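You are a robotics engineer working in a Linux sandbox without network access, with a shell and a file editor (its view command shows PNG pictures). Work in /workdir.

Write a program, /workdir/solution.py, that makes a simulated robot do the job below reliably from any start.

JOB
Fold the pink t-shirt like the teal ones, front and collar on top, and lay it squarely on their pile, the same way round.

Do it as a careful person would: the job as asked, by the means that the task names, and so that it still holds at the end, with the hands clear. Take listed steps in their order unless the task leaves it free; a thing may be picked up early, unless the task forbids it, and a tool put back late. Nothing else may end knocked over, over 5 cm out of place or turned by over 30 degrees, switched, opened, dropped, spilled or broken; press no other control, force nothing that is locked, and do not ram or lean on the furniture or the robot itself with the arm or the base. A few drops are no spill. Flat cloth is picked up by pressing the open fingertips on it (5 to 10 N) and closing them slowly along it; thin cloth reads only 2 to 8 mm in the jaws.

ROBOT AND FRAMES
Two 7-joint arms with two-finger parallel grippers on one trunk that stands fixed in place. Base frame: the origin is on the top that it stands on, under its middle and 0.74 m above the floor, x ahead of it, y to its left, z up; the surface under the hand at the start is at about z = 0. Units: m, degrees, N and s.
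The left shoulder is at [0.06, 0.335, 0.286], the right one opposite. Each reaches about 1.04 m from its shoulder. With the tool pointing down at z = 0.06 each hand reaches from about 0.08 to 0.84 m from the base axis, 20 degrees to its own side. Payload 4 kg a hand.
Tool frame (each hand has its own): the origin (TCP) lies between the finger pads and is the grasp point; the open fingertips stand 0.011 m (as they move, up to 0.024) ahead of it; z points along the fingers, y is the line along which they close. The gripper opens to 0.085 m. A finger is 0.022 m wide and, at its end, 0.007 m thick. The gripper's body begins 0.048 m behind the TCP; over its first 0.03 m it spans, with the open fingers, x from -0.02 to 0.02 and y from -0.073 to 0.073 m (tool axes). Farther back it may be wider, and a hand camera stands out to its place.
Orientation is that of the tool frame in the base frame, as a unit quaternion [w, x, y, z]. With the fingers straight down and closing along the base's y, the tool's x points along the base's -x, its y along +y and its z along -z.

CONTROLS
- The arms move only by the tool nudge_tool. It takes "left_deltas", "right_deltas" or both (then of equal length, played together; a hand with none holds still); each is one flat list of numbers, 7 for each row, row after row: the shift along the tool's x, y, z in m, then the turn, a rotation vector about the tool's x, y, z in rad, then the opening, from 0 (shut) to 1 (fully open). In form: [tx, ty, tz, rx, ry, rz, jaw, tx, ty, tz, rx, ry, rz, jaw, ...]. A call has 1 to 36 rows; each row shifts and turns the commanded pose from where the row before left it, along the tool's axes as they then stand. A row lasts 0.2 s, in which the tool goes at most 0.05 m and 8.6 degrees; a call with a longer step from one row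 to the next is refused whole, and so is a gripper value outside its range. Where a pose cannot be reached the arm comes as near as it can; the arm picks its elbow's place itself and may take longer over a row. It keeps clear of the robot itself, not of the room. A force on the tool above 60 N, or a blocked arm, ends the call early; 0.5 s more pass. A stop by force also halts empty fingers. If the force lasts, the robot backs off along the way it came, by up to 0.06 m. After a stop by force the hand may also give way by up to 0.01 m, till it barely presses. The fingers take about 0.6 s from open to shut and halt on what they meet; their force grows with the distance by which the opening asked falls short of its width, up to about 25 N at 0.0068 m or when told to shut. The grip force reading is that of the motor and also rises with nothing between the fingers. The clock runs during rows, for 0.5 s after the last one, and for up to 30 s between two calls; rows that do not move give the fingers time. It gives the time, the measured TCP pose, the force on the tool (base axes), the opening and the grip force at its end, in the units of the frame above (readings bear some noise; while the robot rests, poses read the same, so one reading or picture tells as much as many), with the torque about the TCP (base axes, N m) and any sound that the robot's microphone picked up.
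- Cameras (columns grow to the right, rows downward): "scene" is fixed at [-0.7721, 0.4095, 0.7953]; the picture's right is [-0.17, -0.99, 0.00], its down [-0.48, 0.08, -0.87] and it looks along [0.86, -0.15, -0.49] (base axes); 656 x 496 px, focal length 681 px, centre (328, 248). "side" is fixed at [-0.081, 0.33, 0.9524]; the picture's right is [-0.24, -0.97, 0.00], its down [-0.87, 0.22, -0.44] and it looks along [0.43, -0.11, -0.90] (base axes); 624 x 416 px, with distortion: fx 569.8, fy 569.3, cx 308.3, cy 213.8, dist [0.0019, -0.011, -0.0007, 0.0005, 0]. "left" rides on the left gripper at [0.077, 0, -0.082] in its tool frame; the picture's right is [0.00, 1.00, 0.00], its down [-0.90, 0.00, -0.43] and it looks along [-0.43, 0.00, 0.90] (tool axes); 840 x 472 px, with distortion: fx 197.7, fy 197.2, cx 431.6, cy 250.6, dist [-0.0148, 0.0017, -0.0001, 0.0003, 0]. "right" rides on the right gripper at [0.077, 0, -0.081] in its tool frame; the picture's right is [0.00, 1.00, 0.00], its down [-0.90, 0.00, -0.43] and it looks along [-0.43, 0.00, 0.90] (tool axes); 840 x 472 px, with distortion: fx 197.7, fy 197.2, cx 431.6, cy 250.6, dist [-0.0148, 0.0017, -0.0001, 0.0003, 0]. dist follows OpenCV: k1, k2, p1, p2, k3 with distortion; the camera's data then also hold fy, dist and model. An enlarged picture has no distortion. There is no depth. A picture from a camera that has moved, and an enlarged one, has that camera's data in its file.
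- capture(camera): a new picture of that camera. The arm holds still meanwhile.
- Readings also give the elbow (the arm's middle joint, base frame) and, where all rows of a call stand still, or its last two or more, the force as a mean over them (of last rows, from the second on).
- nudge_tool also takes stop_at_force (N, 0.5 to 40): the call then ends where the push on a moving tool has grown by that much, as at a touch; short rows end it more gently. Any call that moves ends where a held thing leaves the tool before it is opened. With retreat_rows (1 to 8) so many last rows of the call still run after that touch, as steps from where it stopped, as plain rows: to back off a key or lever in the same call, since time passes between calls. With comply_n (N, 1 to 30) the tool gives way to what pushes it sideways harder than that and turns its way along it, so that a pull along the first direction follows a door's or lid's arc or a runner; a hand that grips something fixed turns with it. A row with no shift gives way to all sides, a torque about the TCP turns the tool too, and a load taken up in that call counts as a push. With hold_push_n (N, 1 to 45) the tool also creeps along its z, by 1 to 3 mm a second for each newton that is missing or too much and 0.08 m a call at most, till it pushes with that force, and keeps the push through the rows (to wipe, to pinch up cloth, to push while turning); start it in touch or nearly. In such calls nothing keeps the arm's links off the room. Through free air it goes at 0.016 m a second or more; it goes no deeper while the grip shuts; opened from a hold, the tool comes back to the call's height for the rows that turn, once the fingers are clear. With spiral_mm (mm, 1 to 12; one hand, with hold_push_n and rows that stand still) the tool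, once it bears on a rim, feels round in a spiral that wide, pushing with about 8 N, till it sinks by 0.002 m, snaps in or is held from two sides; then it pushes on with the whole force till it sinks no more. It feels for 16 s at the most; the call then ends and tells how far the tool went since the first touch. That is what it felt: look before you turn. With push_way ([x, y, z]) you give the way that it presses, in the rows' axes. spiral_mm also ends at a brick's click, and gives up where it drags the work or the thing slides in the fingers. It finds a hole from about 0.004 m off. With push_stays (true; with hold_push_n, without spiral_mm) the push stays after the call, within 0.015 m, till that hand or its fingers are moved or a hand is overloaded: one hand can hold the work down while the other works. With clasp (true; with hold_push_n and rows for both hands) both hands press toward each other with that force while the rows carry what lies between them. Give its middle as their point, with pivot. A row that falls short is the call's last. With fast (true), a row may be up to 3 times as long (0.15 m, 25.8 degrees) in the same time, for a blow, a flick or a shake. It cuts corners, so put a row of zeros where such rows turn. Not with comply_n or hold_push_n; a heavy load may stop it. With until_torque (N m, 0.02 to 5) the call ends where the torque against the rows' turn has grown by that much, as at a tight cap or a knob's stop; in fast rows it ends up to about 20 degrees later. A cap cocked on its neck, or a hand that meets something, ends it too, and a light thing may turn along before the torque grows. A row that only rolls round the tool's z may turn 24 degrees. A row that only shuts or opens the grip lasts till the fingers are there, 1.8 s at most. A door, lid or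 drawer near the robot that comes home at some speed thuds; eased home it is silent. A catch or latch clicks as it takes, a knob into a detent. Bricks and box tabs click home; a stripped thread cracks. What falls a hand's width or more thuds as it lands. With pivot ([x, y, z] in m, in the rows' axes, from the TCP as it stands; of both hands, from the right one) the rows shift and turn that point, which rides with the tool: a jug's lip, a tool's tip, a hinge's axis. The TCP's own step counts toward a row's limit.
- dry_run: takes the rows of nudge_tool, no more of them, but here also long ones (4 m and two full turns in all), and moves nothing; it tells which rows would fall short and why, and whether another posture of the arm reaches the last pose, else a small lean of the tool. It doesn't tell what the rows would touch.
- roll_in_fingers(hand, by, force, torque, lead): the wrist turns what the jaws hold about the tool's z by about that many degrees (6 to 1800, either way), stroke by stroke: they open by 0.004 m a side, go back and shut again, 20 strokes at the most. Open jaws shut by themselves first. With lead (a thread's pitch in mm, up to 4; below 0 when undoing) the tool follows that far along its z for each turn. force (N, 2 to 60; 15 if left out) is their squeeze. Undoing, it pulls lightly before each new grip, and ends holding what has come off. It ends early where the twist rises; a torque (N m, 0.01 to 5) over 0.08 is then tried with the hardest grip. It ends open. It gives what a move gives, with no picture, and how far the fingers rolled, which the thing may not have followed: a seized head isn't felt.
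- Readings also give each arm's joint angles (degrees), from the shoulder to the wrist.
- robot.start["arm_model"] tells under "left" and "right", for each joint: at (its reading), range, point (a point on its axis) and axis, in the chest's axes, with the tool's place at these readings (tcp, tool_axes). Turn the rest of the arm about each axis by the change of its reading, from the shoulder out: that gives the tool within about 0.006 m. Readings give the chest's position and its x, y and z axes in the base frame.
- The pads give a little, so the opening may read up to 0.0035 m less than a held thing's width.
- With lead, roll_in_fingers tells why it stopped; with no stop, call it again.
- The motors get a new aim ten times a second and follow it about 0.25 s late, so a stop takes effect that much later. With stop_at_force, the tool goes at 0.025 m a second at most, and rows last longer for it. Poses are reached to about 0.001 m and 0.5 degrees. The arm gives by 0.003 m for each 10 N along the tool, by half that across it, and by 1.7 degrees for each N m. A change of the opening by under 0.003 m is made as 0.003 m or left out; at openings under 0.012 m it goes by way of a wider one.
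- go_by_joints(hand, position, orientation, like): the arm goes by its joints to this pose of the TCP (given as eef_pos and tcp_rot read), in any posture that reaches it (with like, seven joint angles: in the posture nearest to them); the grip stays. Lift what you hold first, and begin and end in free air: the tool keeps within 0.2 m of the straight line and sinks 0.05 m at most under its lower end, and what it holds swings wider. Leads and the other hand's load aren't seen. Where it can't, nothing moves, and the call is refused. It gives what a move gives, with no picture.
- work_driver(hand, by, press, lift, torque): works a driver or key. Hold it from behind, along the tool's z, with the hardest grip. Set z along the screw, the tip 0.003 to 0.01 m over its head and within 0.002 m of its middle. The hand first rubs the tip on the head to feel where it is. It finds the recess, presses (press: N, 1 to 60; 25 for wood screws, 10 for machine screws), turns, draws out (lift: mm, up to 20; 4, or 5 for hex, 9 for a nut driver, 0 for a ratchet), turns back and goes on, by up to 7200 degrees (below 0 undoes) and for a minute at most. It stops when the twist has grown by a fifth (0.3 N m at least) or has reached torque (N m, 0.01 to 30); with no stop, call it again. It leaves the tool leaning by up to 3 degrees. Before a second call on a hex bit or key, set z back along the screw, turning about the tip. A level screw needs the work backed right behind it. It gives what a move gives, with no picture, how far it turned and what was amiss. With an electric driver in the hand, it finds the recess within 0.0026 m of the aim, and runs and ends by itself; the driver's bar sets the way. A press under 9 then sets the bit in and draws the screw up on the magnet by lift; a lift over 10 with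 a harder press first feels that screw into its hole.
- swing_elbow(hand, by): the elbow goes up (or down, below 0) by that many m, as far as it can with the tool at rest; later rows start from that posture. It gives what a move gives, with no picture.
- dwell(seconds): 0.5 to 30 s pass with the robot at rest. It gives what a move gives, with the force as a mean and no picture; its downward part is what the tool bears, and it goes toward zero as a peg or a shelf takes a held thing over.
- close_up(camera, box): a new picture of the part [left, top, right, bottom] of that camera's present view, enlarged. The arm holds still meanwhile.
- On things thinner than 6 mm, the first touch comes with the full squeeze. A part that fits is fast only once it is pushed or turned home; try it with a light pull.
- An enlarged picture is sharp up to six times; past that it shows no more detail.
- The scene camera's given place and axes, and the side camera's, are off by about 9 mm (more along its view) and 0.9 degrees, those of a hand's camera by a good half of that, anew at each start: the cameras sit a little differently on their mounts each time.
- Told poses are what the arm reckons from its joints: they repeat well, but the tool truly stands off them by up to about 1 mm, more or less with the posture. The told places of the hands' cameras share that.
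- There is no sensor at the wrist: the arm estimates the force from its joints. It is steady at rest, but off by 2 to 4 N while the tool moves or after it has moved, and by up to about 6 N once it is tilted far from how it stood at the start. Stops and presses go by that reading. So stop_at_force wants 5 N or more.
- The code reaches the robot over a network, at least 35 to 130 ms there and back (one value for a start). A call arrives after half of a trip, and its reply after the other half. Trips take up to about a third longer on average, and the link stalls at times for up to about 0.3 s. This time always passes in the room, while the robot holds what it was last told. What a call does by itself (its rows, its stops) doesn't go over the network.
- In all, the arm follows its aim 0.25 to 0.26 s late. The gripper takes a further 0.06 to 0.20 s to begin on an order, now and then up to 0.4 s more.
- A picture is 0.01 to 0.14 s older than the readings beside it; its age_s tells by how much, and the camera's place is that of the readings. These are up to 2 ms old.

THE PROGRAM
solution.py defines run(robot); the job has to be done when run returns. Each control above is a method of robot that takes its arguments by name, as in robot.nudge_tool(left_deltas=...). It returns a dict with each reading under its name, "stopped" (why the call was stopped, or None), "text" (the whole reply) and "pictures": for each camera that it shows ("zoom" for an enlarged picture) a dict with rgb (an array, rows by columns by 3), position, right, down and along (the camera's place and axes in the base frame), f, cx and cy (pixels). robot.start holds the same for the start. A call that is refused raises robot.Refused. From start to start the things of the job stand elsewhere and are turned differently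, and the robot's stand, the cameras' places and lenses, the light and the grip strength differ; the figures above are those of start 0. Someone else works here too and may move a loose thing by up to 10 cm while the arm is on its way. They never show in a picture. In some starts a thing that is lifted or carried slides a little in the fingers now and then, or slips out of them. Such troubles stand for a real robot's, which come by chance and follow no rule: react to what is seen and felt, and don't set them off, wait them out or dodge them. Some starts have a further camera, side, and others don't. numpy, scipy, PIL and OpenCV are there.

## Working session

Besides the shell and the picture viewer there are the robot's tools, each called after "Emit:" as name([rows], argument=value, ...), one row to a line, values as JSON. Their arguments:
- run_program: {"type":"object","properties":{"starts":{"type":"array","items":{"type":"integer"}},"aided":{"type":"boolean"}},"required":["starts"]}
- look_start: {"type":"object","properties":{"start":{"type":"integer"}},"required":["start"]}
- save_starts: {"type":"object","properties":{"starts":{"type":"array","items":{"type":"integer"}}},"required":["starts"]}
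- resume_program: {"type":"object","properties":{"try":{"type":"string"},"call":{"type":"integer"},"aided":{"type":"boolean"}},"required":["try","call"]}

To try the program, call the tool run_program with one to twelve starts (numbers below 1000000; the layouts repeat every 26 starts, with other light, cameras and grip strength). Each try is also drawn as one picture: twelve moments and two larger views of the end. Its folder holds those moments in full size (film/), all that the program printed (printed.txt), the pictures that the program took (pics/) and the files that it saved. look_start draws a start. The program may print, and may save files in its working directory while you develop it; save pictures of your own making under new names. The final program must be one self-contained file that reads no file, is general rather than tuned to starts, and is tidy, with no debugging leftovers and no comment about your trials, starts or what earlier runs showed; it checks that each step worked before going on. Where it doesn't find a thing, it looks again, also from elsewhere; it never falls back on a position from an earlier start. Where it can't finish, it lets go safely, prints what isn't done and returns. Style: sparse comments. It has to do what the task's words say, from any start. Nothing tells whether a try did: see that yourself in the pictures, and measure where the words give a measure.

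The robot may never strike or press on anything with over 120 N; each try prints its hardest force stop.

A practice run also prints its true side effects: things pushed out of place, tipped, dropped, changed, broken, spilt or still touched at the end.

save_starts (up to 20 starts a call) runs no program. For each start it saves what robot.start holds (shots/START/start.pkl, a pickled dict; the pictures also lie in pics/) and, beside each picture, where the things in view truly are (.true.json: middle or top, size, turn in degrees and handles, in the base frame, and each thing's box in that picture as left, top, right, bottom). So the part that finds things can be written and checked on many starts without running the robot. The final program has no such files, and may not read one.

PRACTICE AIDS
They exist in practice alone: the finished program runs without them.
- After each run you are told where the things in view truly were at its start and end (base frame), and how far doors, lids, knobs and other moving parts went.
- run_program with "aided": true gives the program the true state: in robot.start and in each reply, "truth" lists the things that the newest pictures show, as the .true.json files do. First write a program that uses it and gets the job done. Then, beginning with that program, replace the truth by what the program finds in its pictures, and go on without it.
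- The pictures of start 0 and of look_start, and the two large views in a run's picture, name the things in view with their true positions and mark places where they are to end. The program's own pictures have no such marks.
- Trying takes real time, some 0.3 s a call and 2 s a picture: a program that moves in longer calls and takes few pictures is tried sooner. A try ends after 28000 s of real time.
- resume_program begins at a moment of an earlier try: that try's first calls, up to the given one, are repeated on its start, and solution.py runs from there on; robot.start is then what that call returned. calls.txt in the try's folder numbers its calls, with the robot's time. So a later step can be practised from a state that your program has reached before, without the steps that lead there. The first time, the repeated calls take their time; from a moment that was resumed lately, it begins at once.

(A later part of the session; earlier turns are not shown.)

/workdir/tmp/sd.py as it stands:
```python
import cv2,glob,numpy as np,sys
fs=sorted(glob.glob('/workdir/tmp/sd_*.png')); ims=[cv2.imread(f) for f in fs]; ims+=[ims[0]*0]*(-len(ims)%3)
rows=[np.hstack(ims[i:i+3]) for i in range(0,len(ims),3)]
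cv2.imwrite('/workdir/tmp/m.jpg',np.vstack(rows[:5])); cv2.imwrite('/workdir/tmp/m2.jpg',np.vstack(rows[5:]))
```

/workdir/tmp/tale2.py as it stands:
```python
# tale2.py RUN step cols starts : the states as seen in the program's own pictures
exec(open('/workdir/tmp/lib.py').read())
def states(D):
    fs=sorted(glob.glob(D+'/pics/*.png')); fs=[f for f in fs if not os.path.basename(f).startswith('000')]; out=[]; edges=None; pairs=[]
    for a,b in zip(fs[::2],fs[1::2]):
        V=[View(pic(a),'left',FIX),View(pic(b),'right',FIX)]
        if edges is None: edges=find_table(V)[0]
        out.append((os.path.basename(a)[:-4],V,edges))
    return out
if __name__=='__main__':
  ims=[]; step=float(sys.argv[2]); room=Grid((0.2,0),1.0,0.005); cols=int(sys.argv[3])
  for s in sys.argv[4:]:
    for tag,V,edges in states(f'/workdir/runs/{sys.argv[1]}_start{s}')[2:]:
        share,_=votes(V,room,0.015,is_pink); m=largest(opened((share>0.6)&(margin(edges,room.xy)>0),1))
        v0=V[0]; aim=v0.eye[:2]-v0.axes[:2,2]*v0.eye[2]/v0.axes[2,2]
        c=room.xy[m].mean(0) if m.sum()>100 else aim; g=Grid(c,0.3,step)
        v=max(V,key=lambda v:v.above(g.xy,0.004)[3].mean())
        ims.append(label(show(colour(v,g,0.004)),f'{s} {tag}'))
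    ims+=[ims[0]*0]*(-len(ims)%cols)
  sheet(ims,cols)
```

View /workdir/tmp/m.jpg

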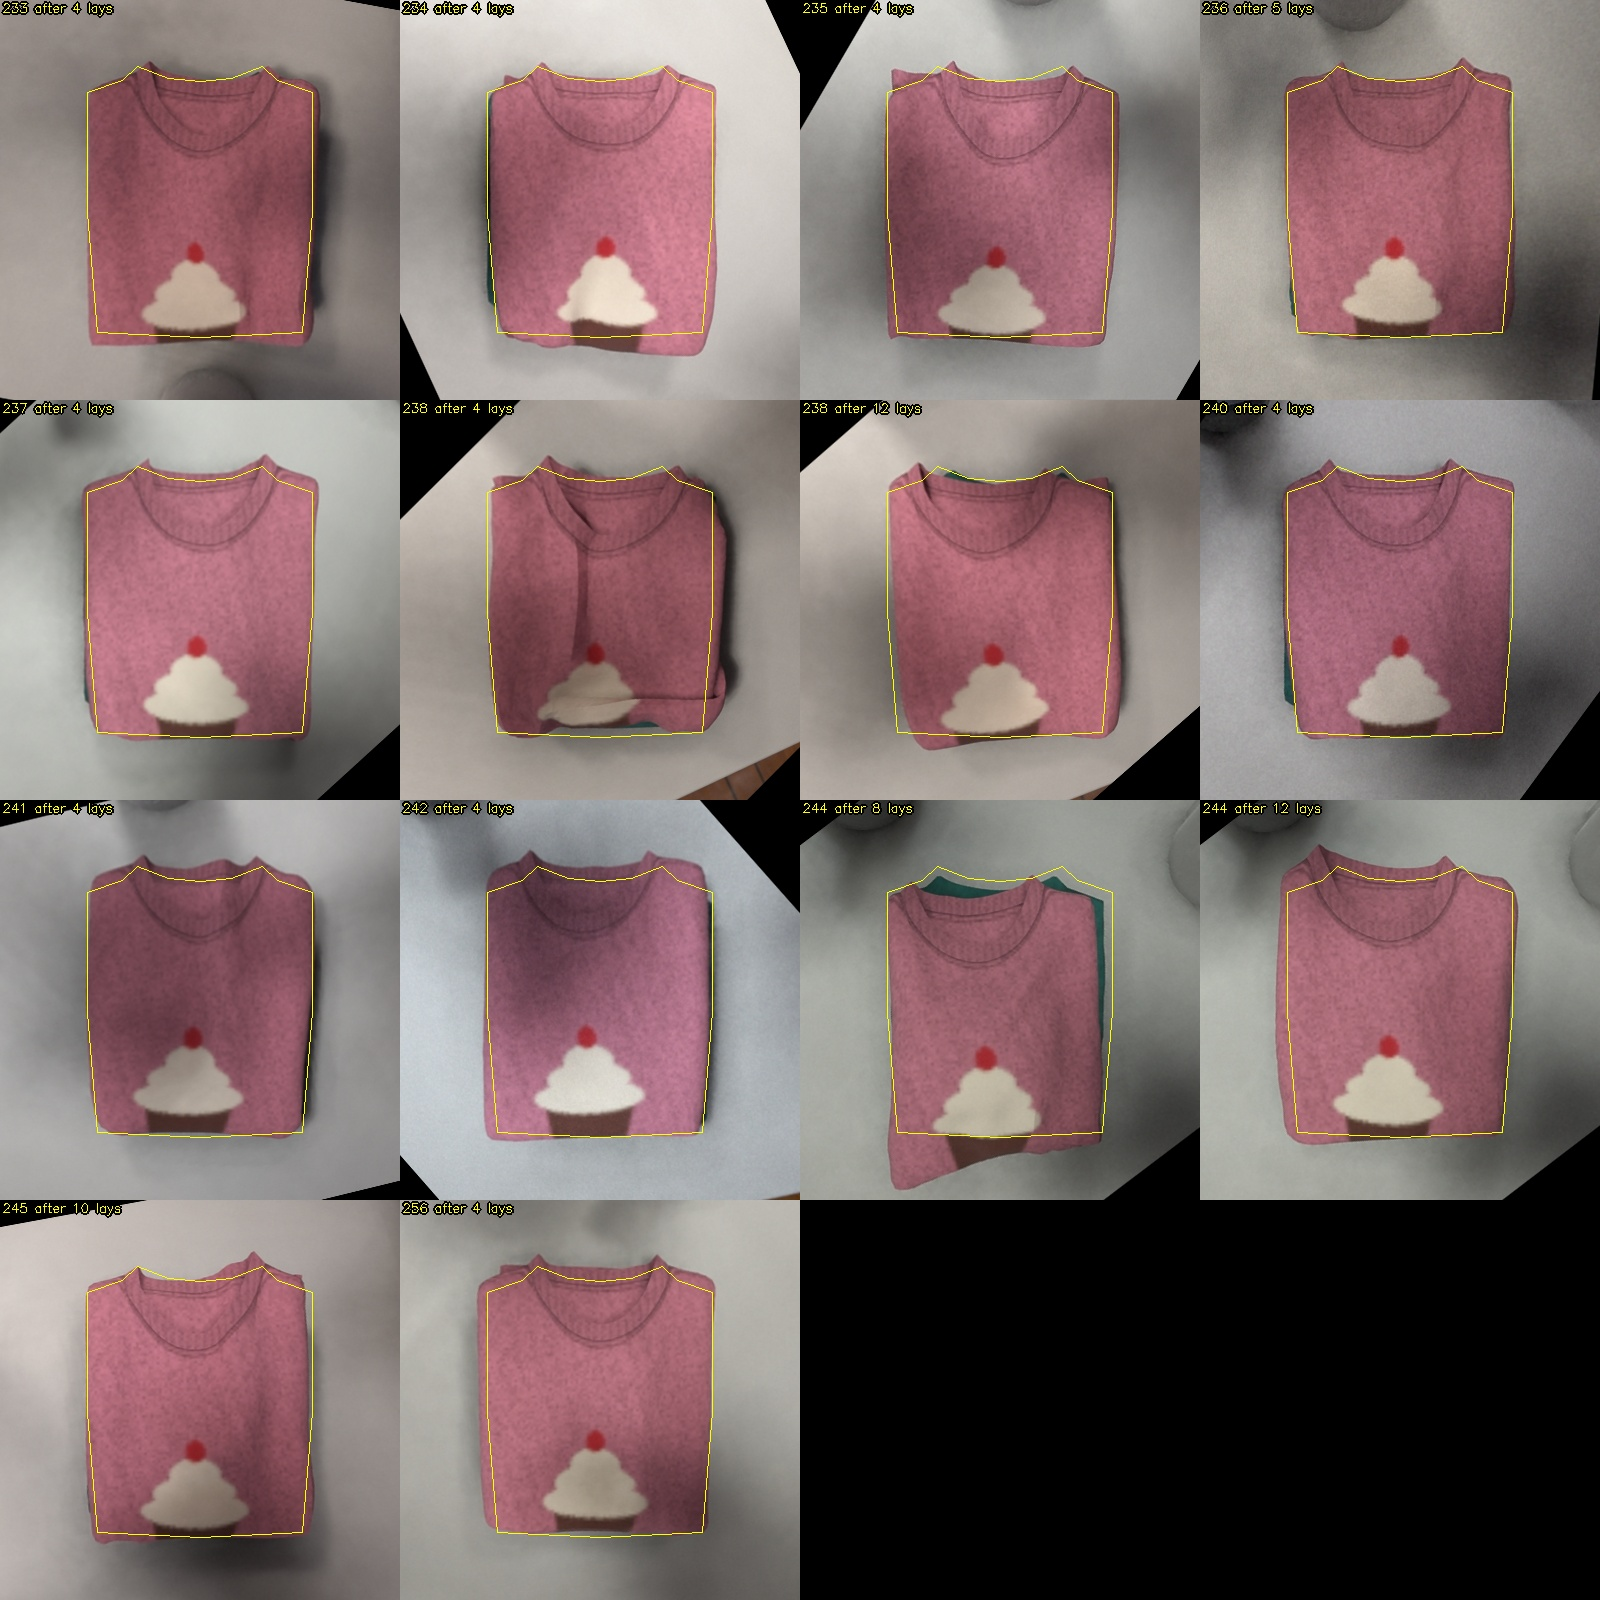

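```bash
cd /workdir; export OMP_NUM_THREADS=1; rm -f tmp/sd_*; python3 tmp/sides.py x '022_start23*' > tmp/a.txt 2>&1 & python3 tmp/sides.py x '022_start2[45]*' > tmp/b.txt 2>&1; wait; cat tmp/a.txt tmp/b.txt; python3 tmp/sd.py 2>/dev/null; cp tmp/m.jpg tmp/m1.jpg; python3 tmp/tale2.py 022 0.003 8 238 244 245 236
```

```text
022_start233 089 side 1 crease corner gap near/far [12, 10] size [0.186 0.227] ('crease', 'l', [0, 0, 0], [45, 0, 0], [30, -17, 11]) ('collar', 'r', [0, 0, 0], [15, 10, -3], [0, -10, 0])
022_start234 089 side -1 crease corner gap near/far [20, 21] size [0.181 0.229] ('crease', 'r', [0, -10, 0], [0, -10, 0], [0, -20, 0]) ('collar', 'l', [0, -10, 0], [-15, -10, -3], [0, -20, 0])
022_start235 087 side -1 crease corner gap near/far [9, 15] size [0.186 0.228] ('crease', 'l', [0, 10, 0], [15, 0, 0], [0, 10, 0]) ('collar', 'r', [0, 0, 0], [-15, 0, 0], [0, 10, 0])
022_start236 105 side 1 crease corner gap near/far [10, 14] size [0.185 0.224] ('crease', 'r', [0, 0, 0], [45, 7, -10], [30, 9, -6]) ('collar', 'l', [0, 0, 0], [0, 10, 0], [-15, 19, 5])
022_start237 088 side 1 crease corner gap near/far [11, 17] size [0.186 0.228] ('crease', 'l', [0, 10, 0], [15, 10, -3], [0, 0, 0]) ('collar', 'r', [0, 10, 0], [15, -10, 3], [0, 0, 0])
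022_start238 088 side -1 crease corner gap near/far [14, 16] size [0.191 0.223] ('crease', 'r', [0, 0, 0], [-30, 0, 0], [-15, 10, 3]) ('collar', 'l', [0, 0, 0], [0, 10, 0], [0, 20, 0])
022_start238 216 side 1 crease corner gap near/far [17, 23] size [0.186 0.226] ('crease', 'r', [0, 0, 0], [45, 7, -10], [30, 9, -6]) ('collar', 'l', [0, 0, 0], [15, 10, -3], [0, 10, 0])
022_start240 091 side 1 crease corner gap near/far [10, 16] size [0.184 0.219] ('crease', 'r', [0, 0, 0], [15, 19, -5], [0, 10, 0]) ('collar', 'l', [0, 0, 0], [15, 19, -5], [15, 10, -3])
022_start241 084 side 1 crease corner gap near/far [15, 19] size [0.182 0.223] ('crease', 'l', [0, 0, 0], [0, -10, 0], [0, 0, 0]) ('collar', 'r', [0, 0, 0], [45, 0, 0], [30, 9, -6])
022_start242 091 side 1 crease corner gap near/far [12, 9] size [0.181 0.23 ] ('crease', 'r', [0, -10, 0], [15, 10, -3], [0, 10, 0]) ('collar', 'l', [0, -10, 0], [0, 10, 0], [15, 10, -3])
022_start244 159 side 1 crease corner gap near/far [37, 6] size [0.172 0.251] ('crease', 'l', [0, 10, 0], [0, 10, 0], [0, 10, 0]) ('collar', 'r', [0, -10, 0], [30, -9, 6], [15, -10, 3])
022_start244 227 side 1 crease corner gap near/far [18, 14] size [0.192 0.236] ('crease', 'l', [0, 10, 0], [0, 10, 0], [0, 10, 0]) ('collar', 'r', [0, -10, 0], [15, -10, 3], [15, -10, 3])
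022_start245 153 side 1 crease corner gap near/far [11, 9] size [0.183 0.232] ('crease', 'r', [0, -10, 0], [30, 17, -11], [0, 20, 0]) ('collar', 'l', [0, -10, 0], [0, 0, 0], [0, 10, 0])
022_start256 088 side 1 crease corner gap near/far [11, 13] size [0.188 0.219] ('crease', 'l', [0, 10, 0], [15, 0, 0], [0, 0, 0]) ('collar', 'r', [0, 10, 0], [0, 0, 0], [0, 0, 0])
```

View /workdir/tmp/m1.jpg

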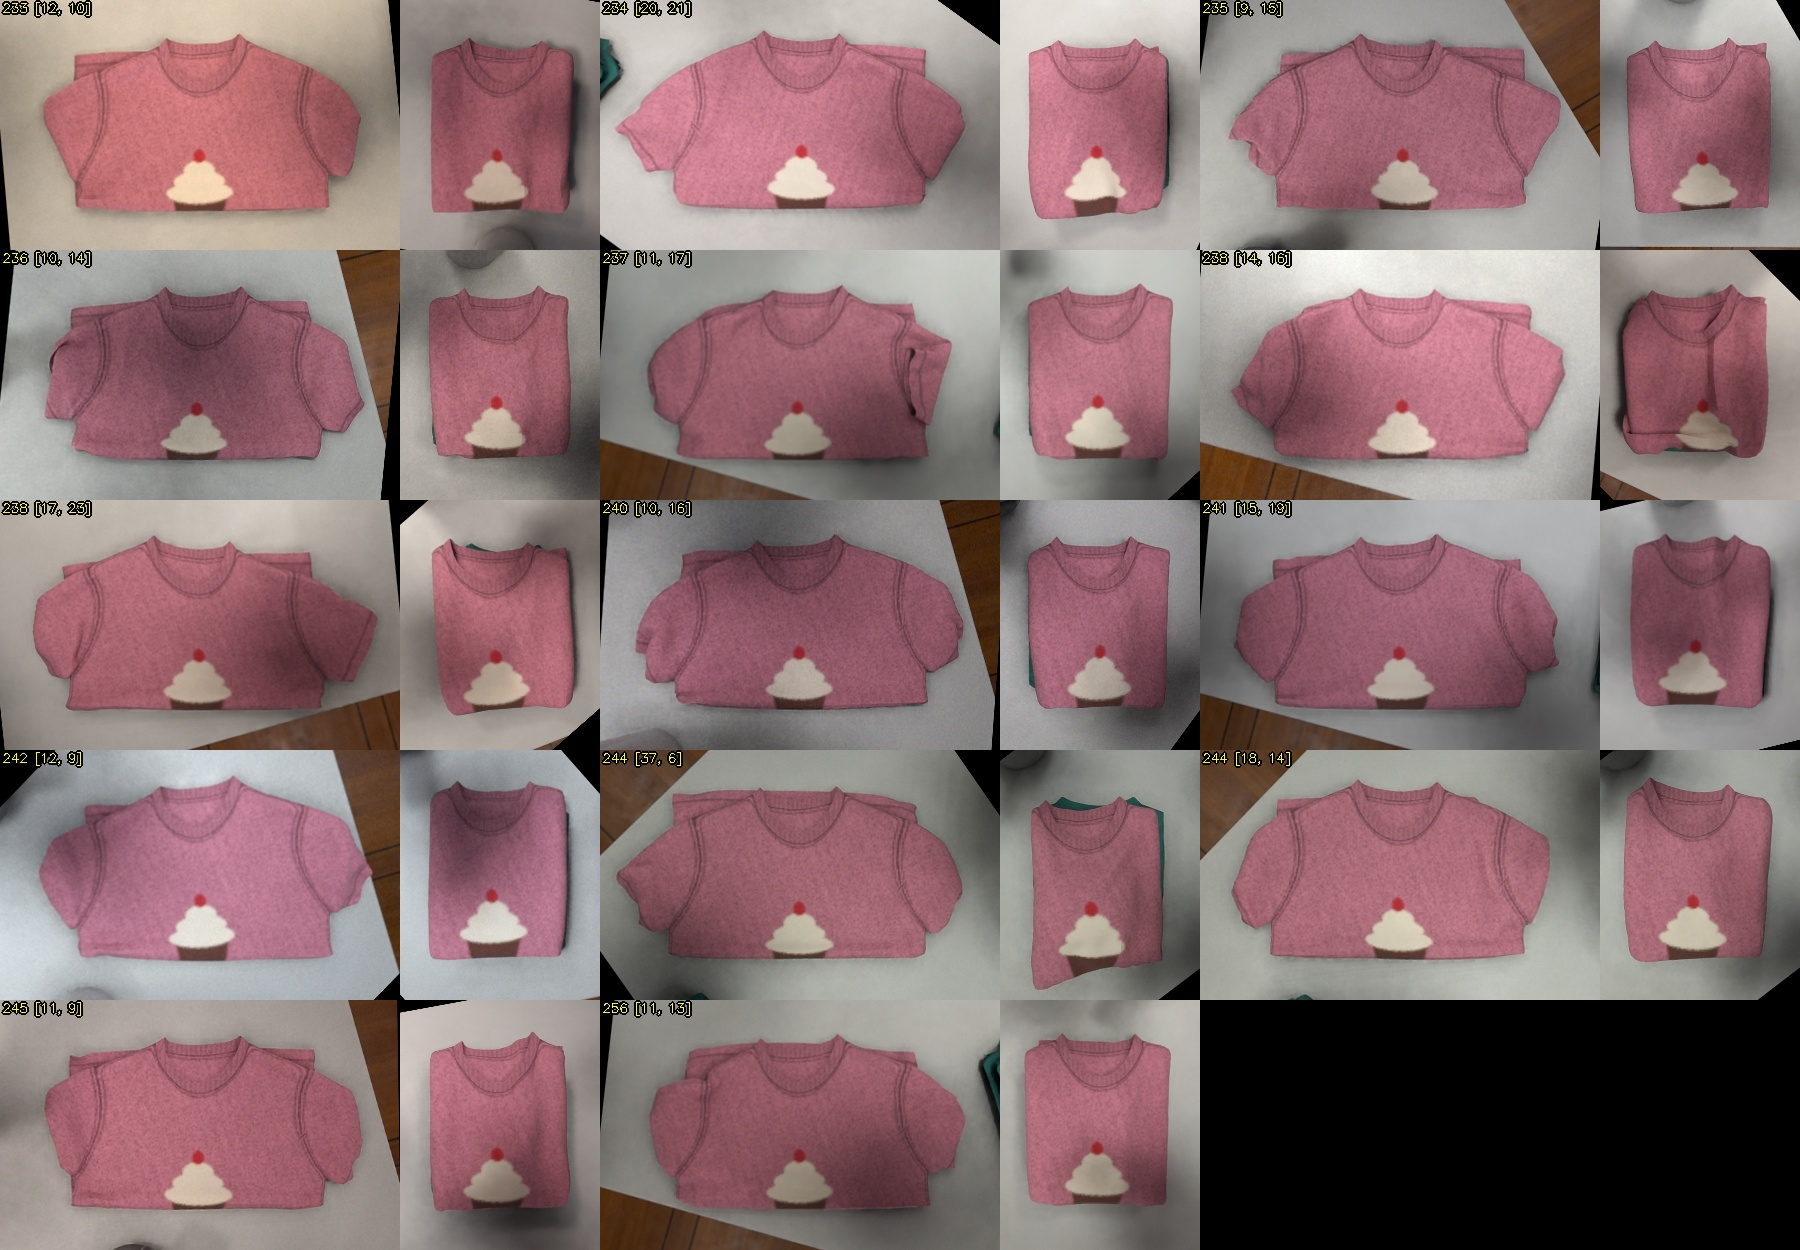

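View /workdir/tmp/m.jpg

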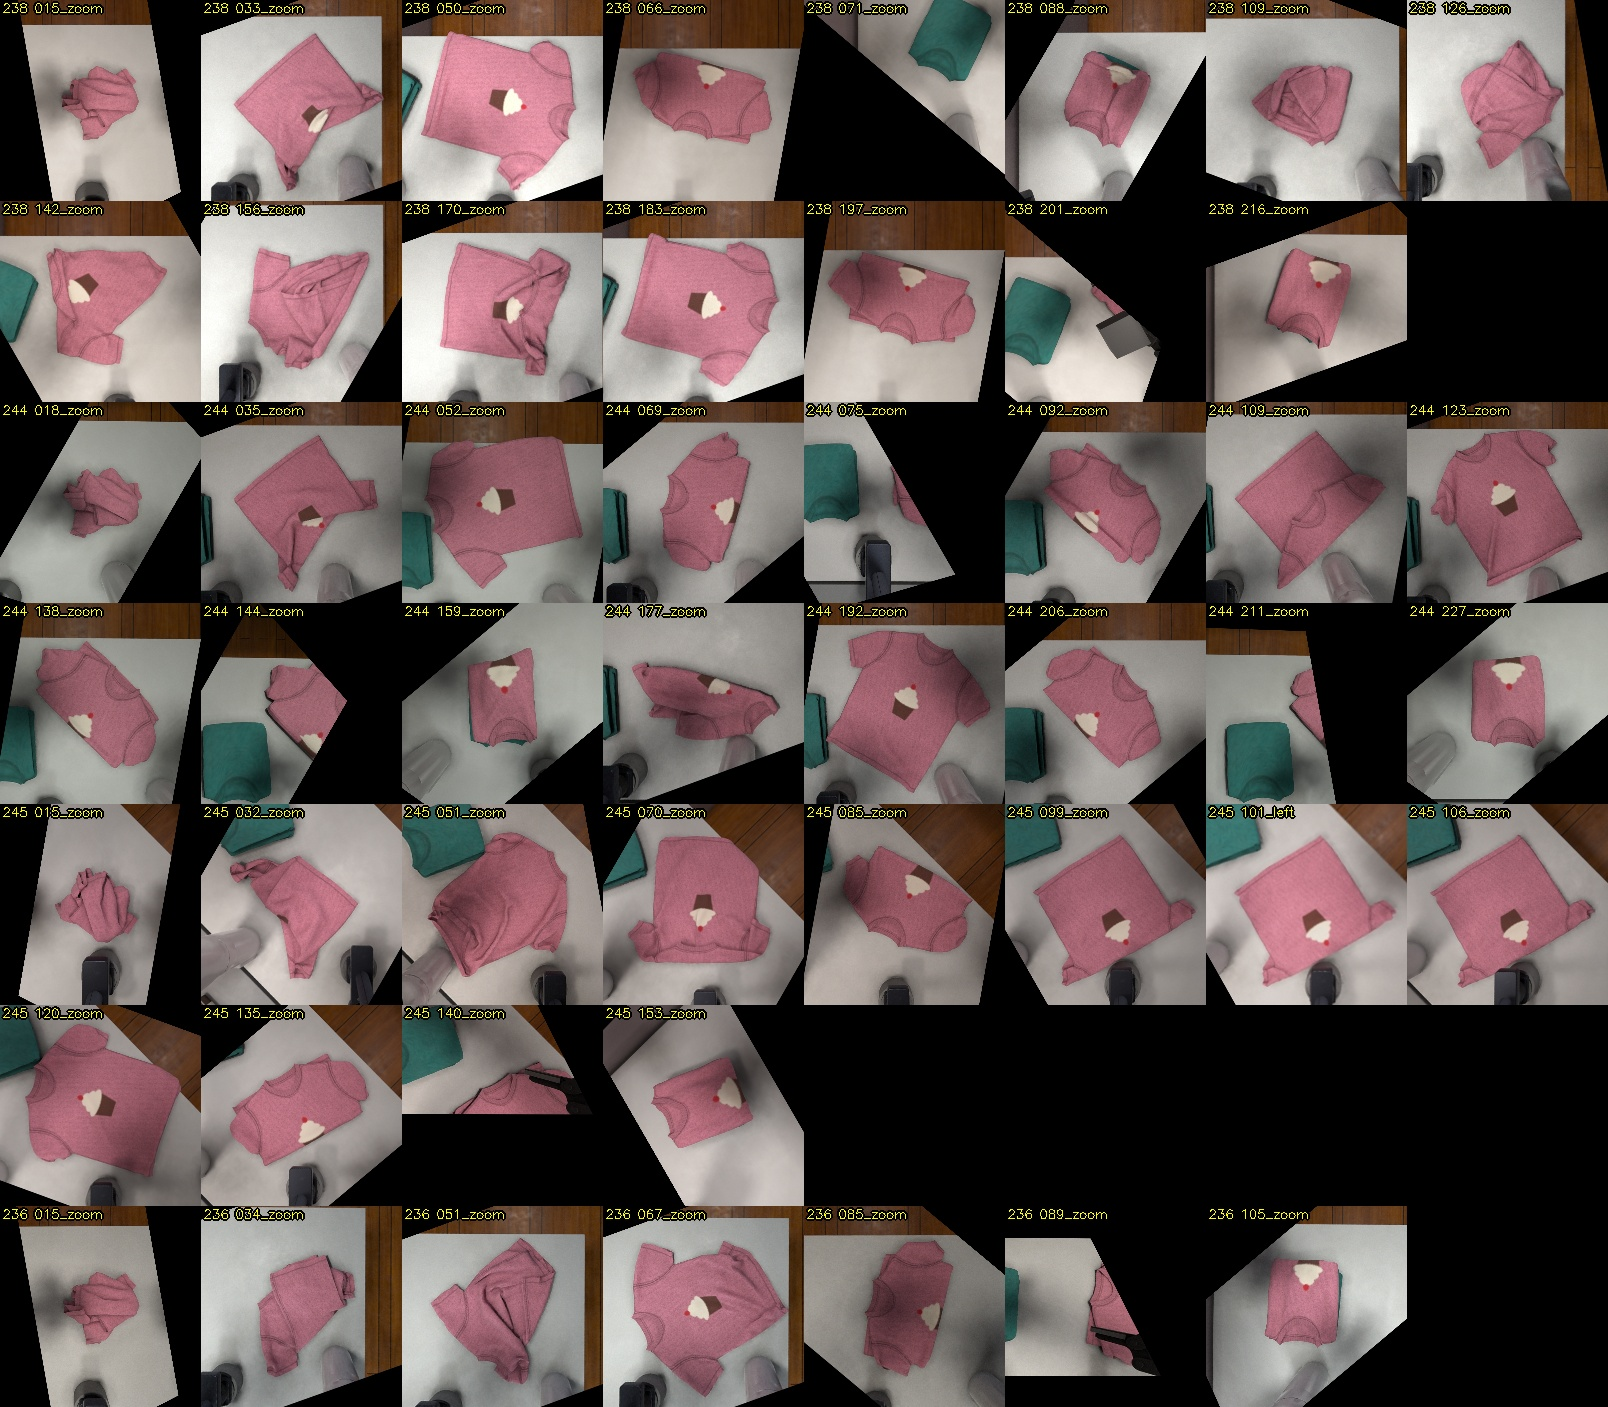

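```bash
cd /workdir && cmp solution.py tmp/final_022.py && echo same && wc -l solution.py && python3 -m py_compile solution.py && echo compiles && grep -n "open(\|pickle\|truth\|imwrite\|np.save\|np.load\|\.save(" solution.py; grep -n "#" solution.py | head -80; ls
```

```text
same
1441 solution.py
compiles
14:PAD = 0.022  # from the TCP to the ends of the shut fingers
73:# ---------------------------------------------------------------- arms
178:# A place for the fingertips. The jaws close along `jaws`, give or take `slack` degrees.
179:# A `level` above 0 keeps both tips at one height and tells how much an upright hand is worth.
408:# ---------------------------------------------------------------- handling cloth
530:# ---------------------------------------------------------------- cameras
679:# ---------------------------------------------------------------- the table and the pile
733:    for _ in range(2):  # only the rim between an edge's two neighbours counts: another table may stand behind
761:# Patterns, from the middle of the bottom edge round the right side to the neck.
766:PRINT = np.array([-0.003, -0.017])  # the middle of the cupcake's dark part
771:FOLD = 0.09  # from the shirt's middle to each side fold
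801:# ---------------------------------------------------------------- the shirt
1020:# ---------------------------------------------------------------- the job
1025:PINCH = 0.035  # the opening from which flat cloth is pinched
1026:WIDE_PINCH = 0.05  # the opening that gathers both halves of the halved shirt
1027:INSET = 0.01  # how far inside its crease the halved shirt is held
1028:LIMIT = 6  # the worst hindrance that a plan may have
1381:        if not cloth.floor:  # a pinch at the pile's rim may shove it
__pycache__
base.py
final.py
kin.py
layouts.py
mock
p1.py
p2.py
p3.py
pics
runs
shots
solution.py
src
start0
tmp
x_exp.py
x_far.py
x_look.py
```

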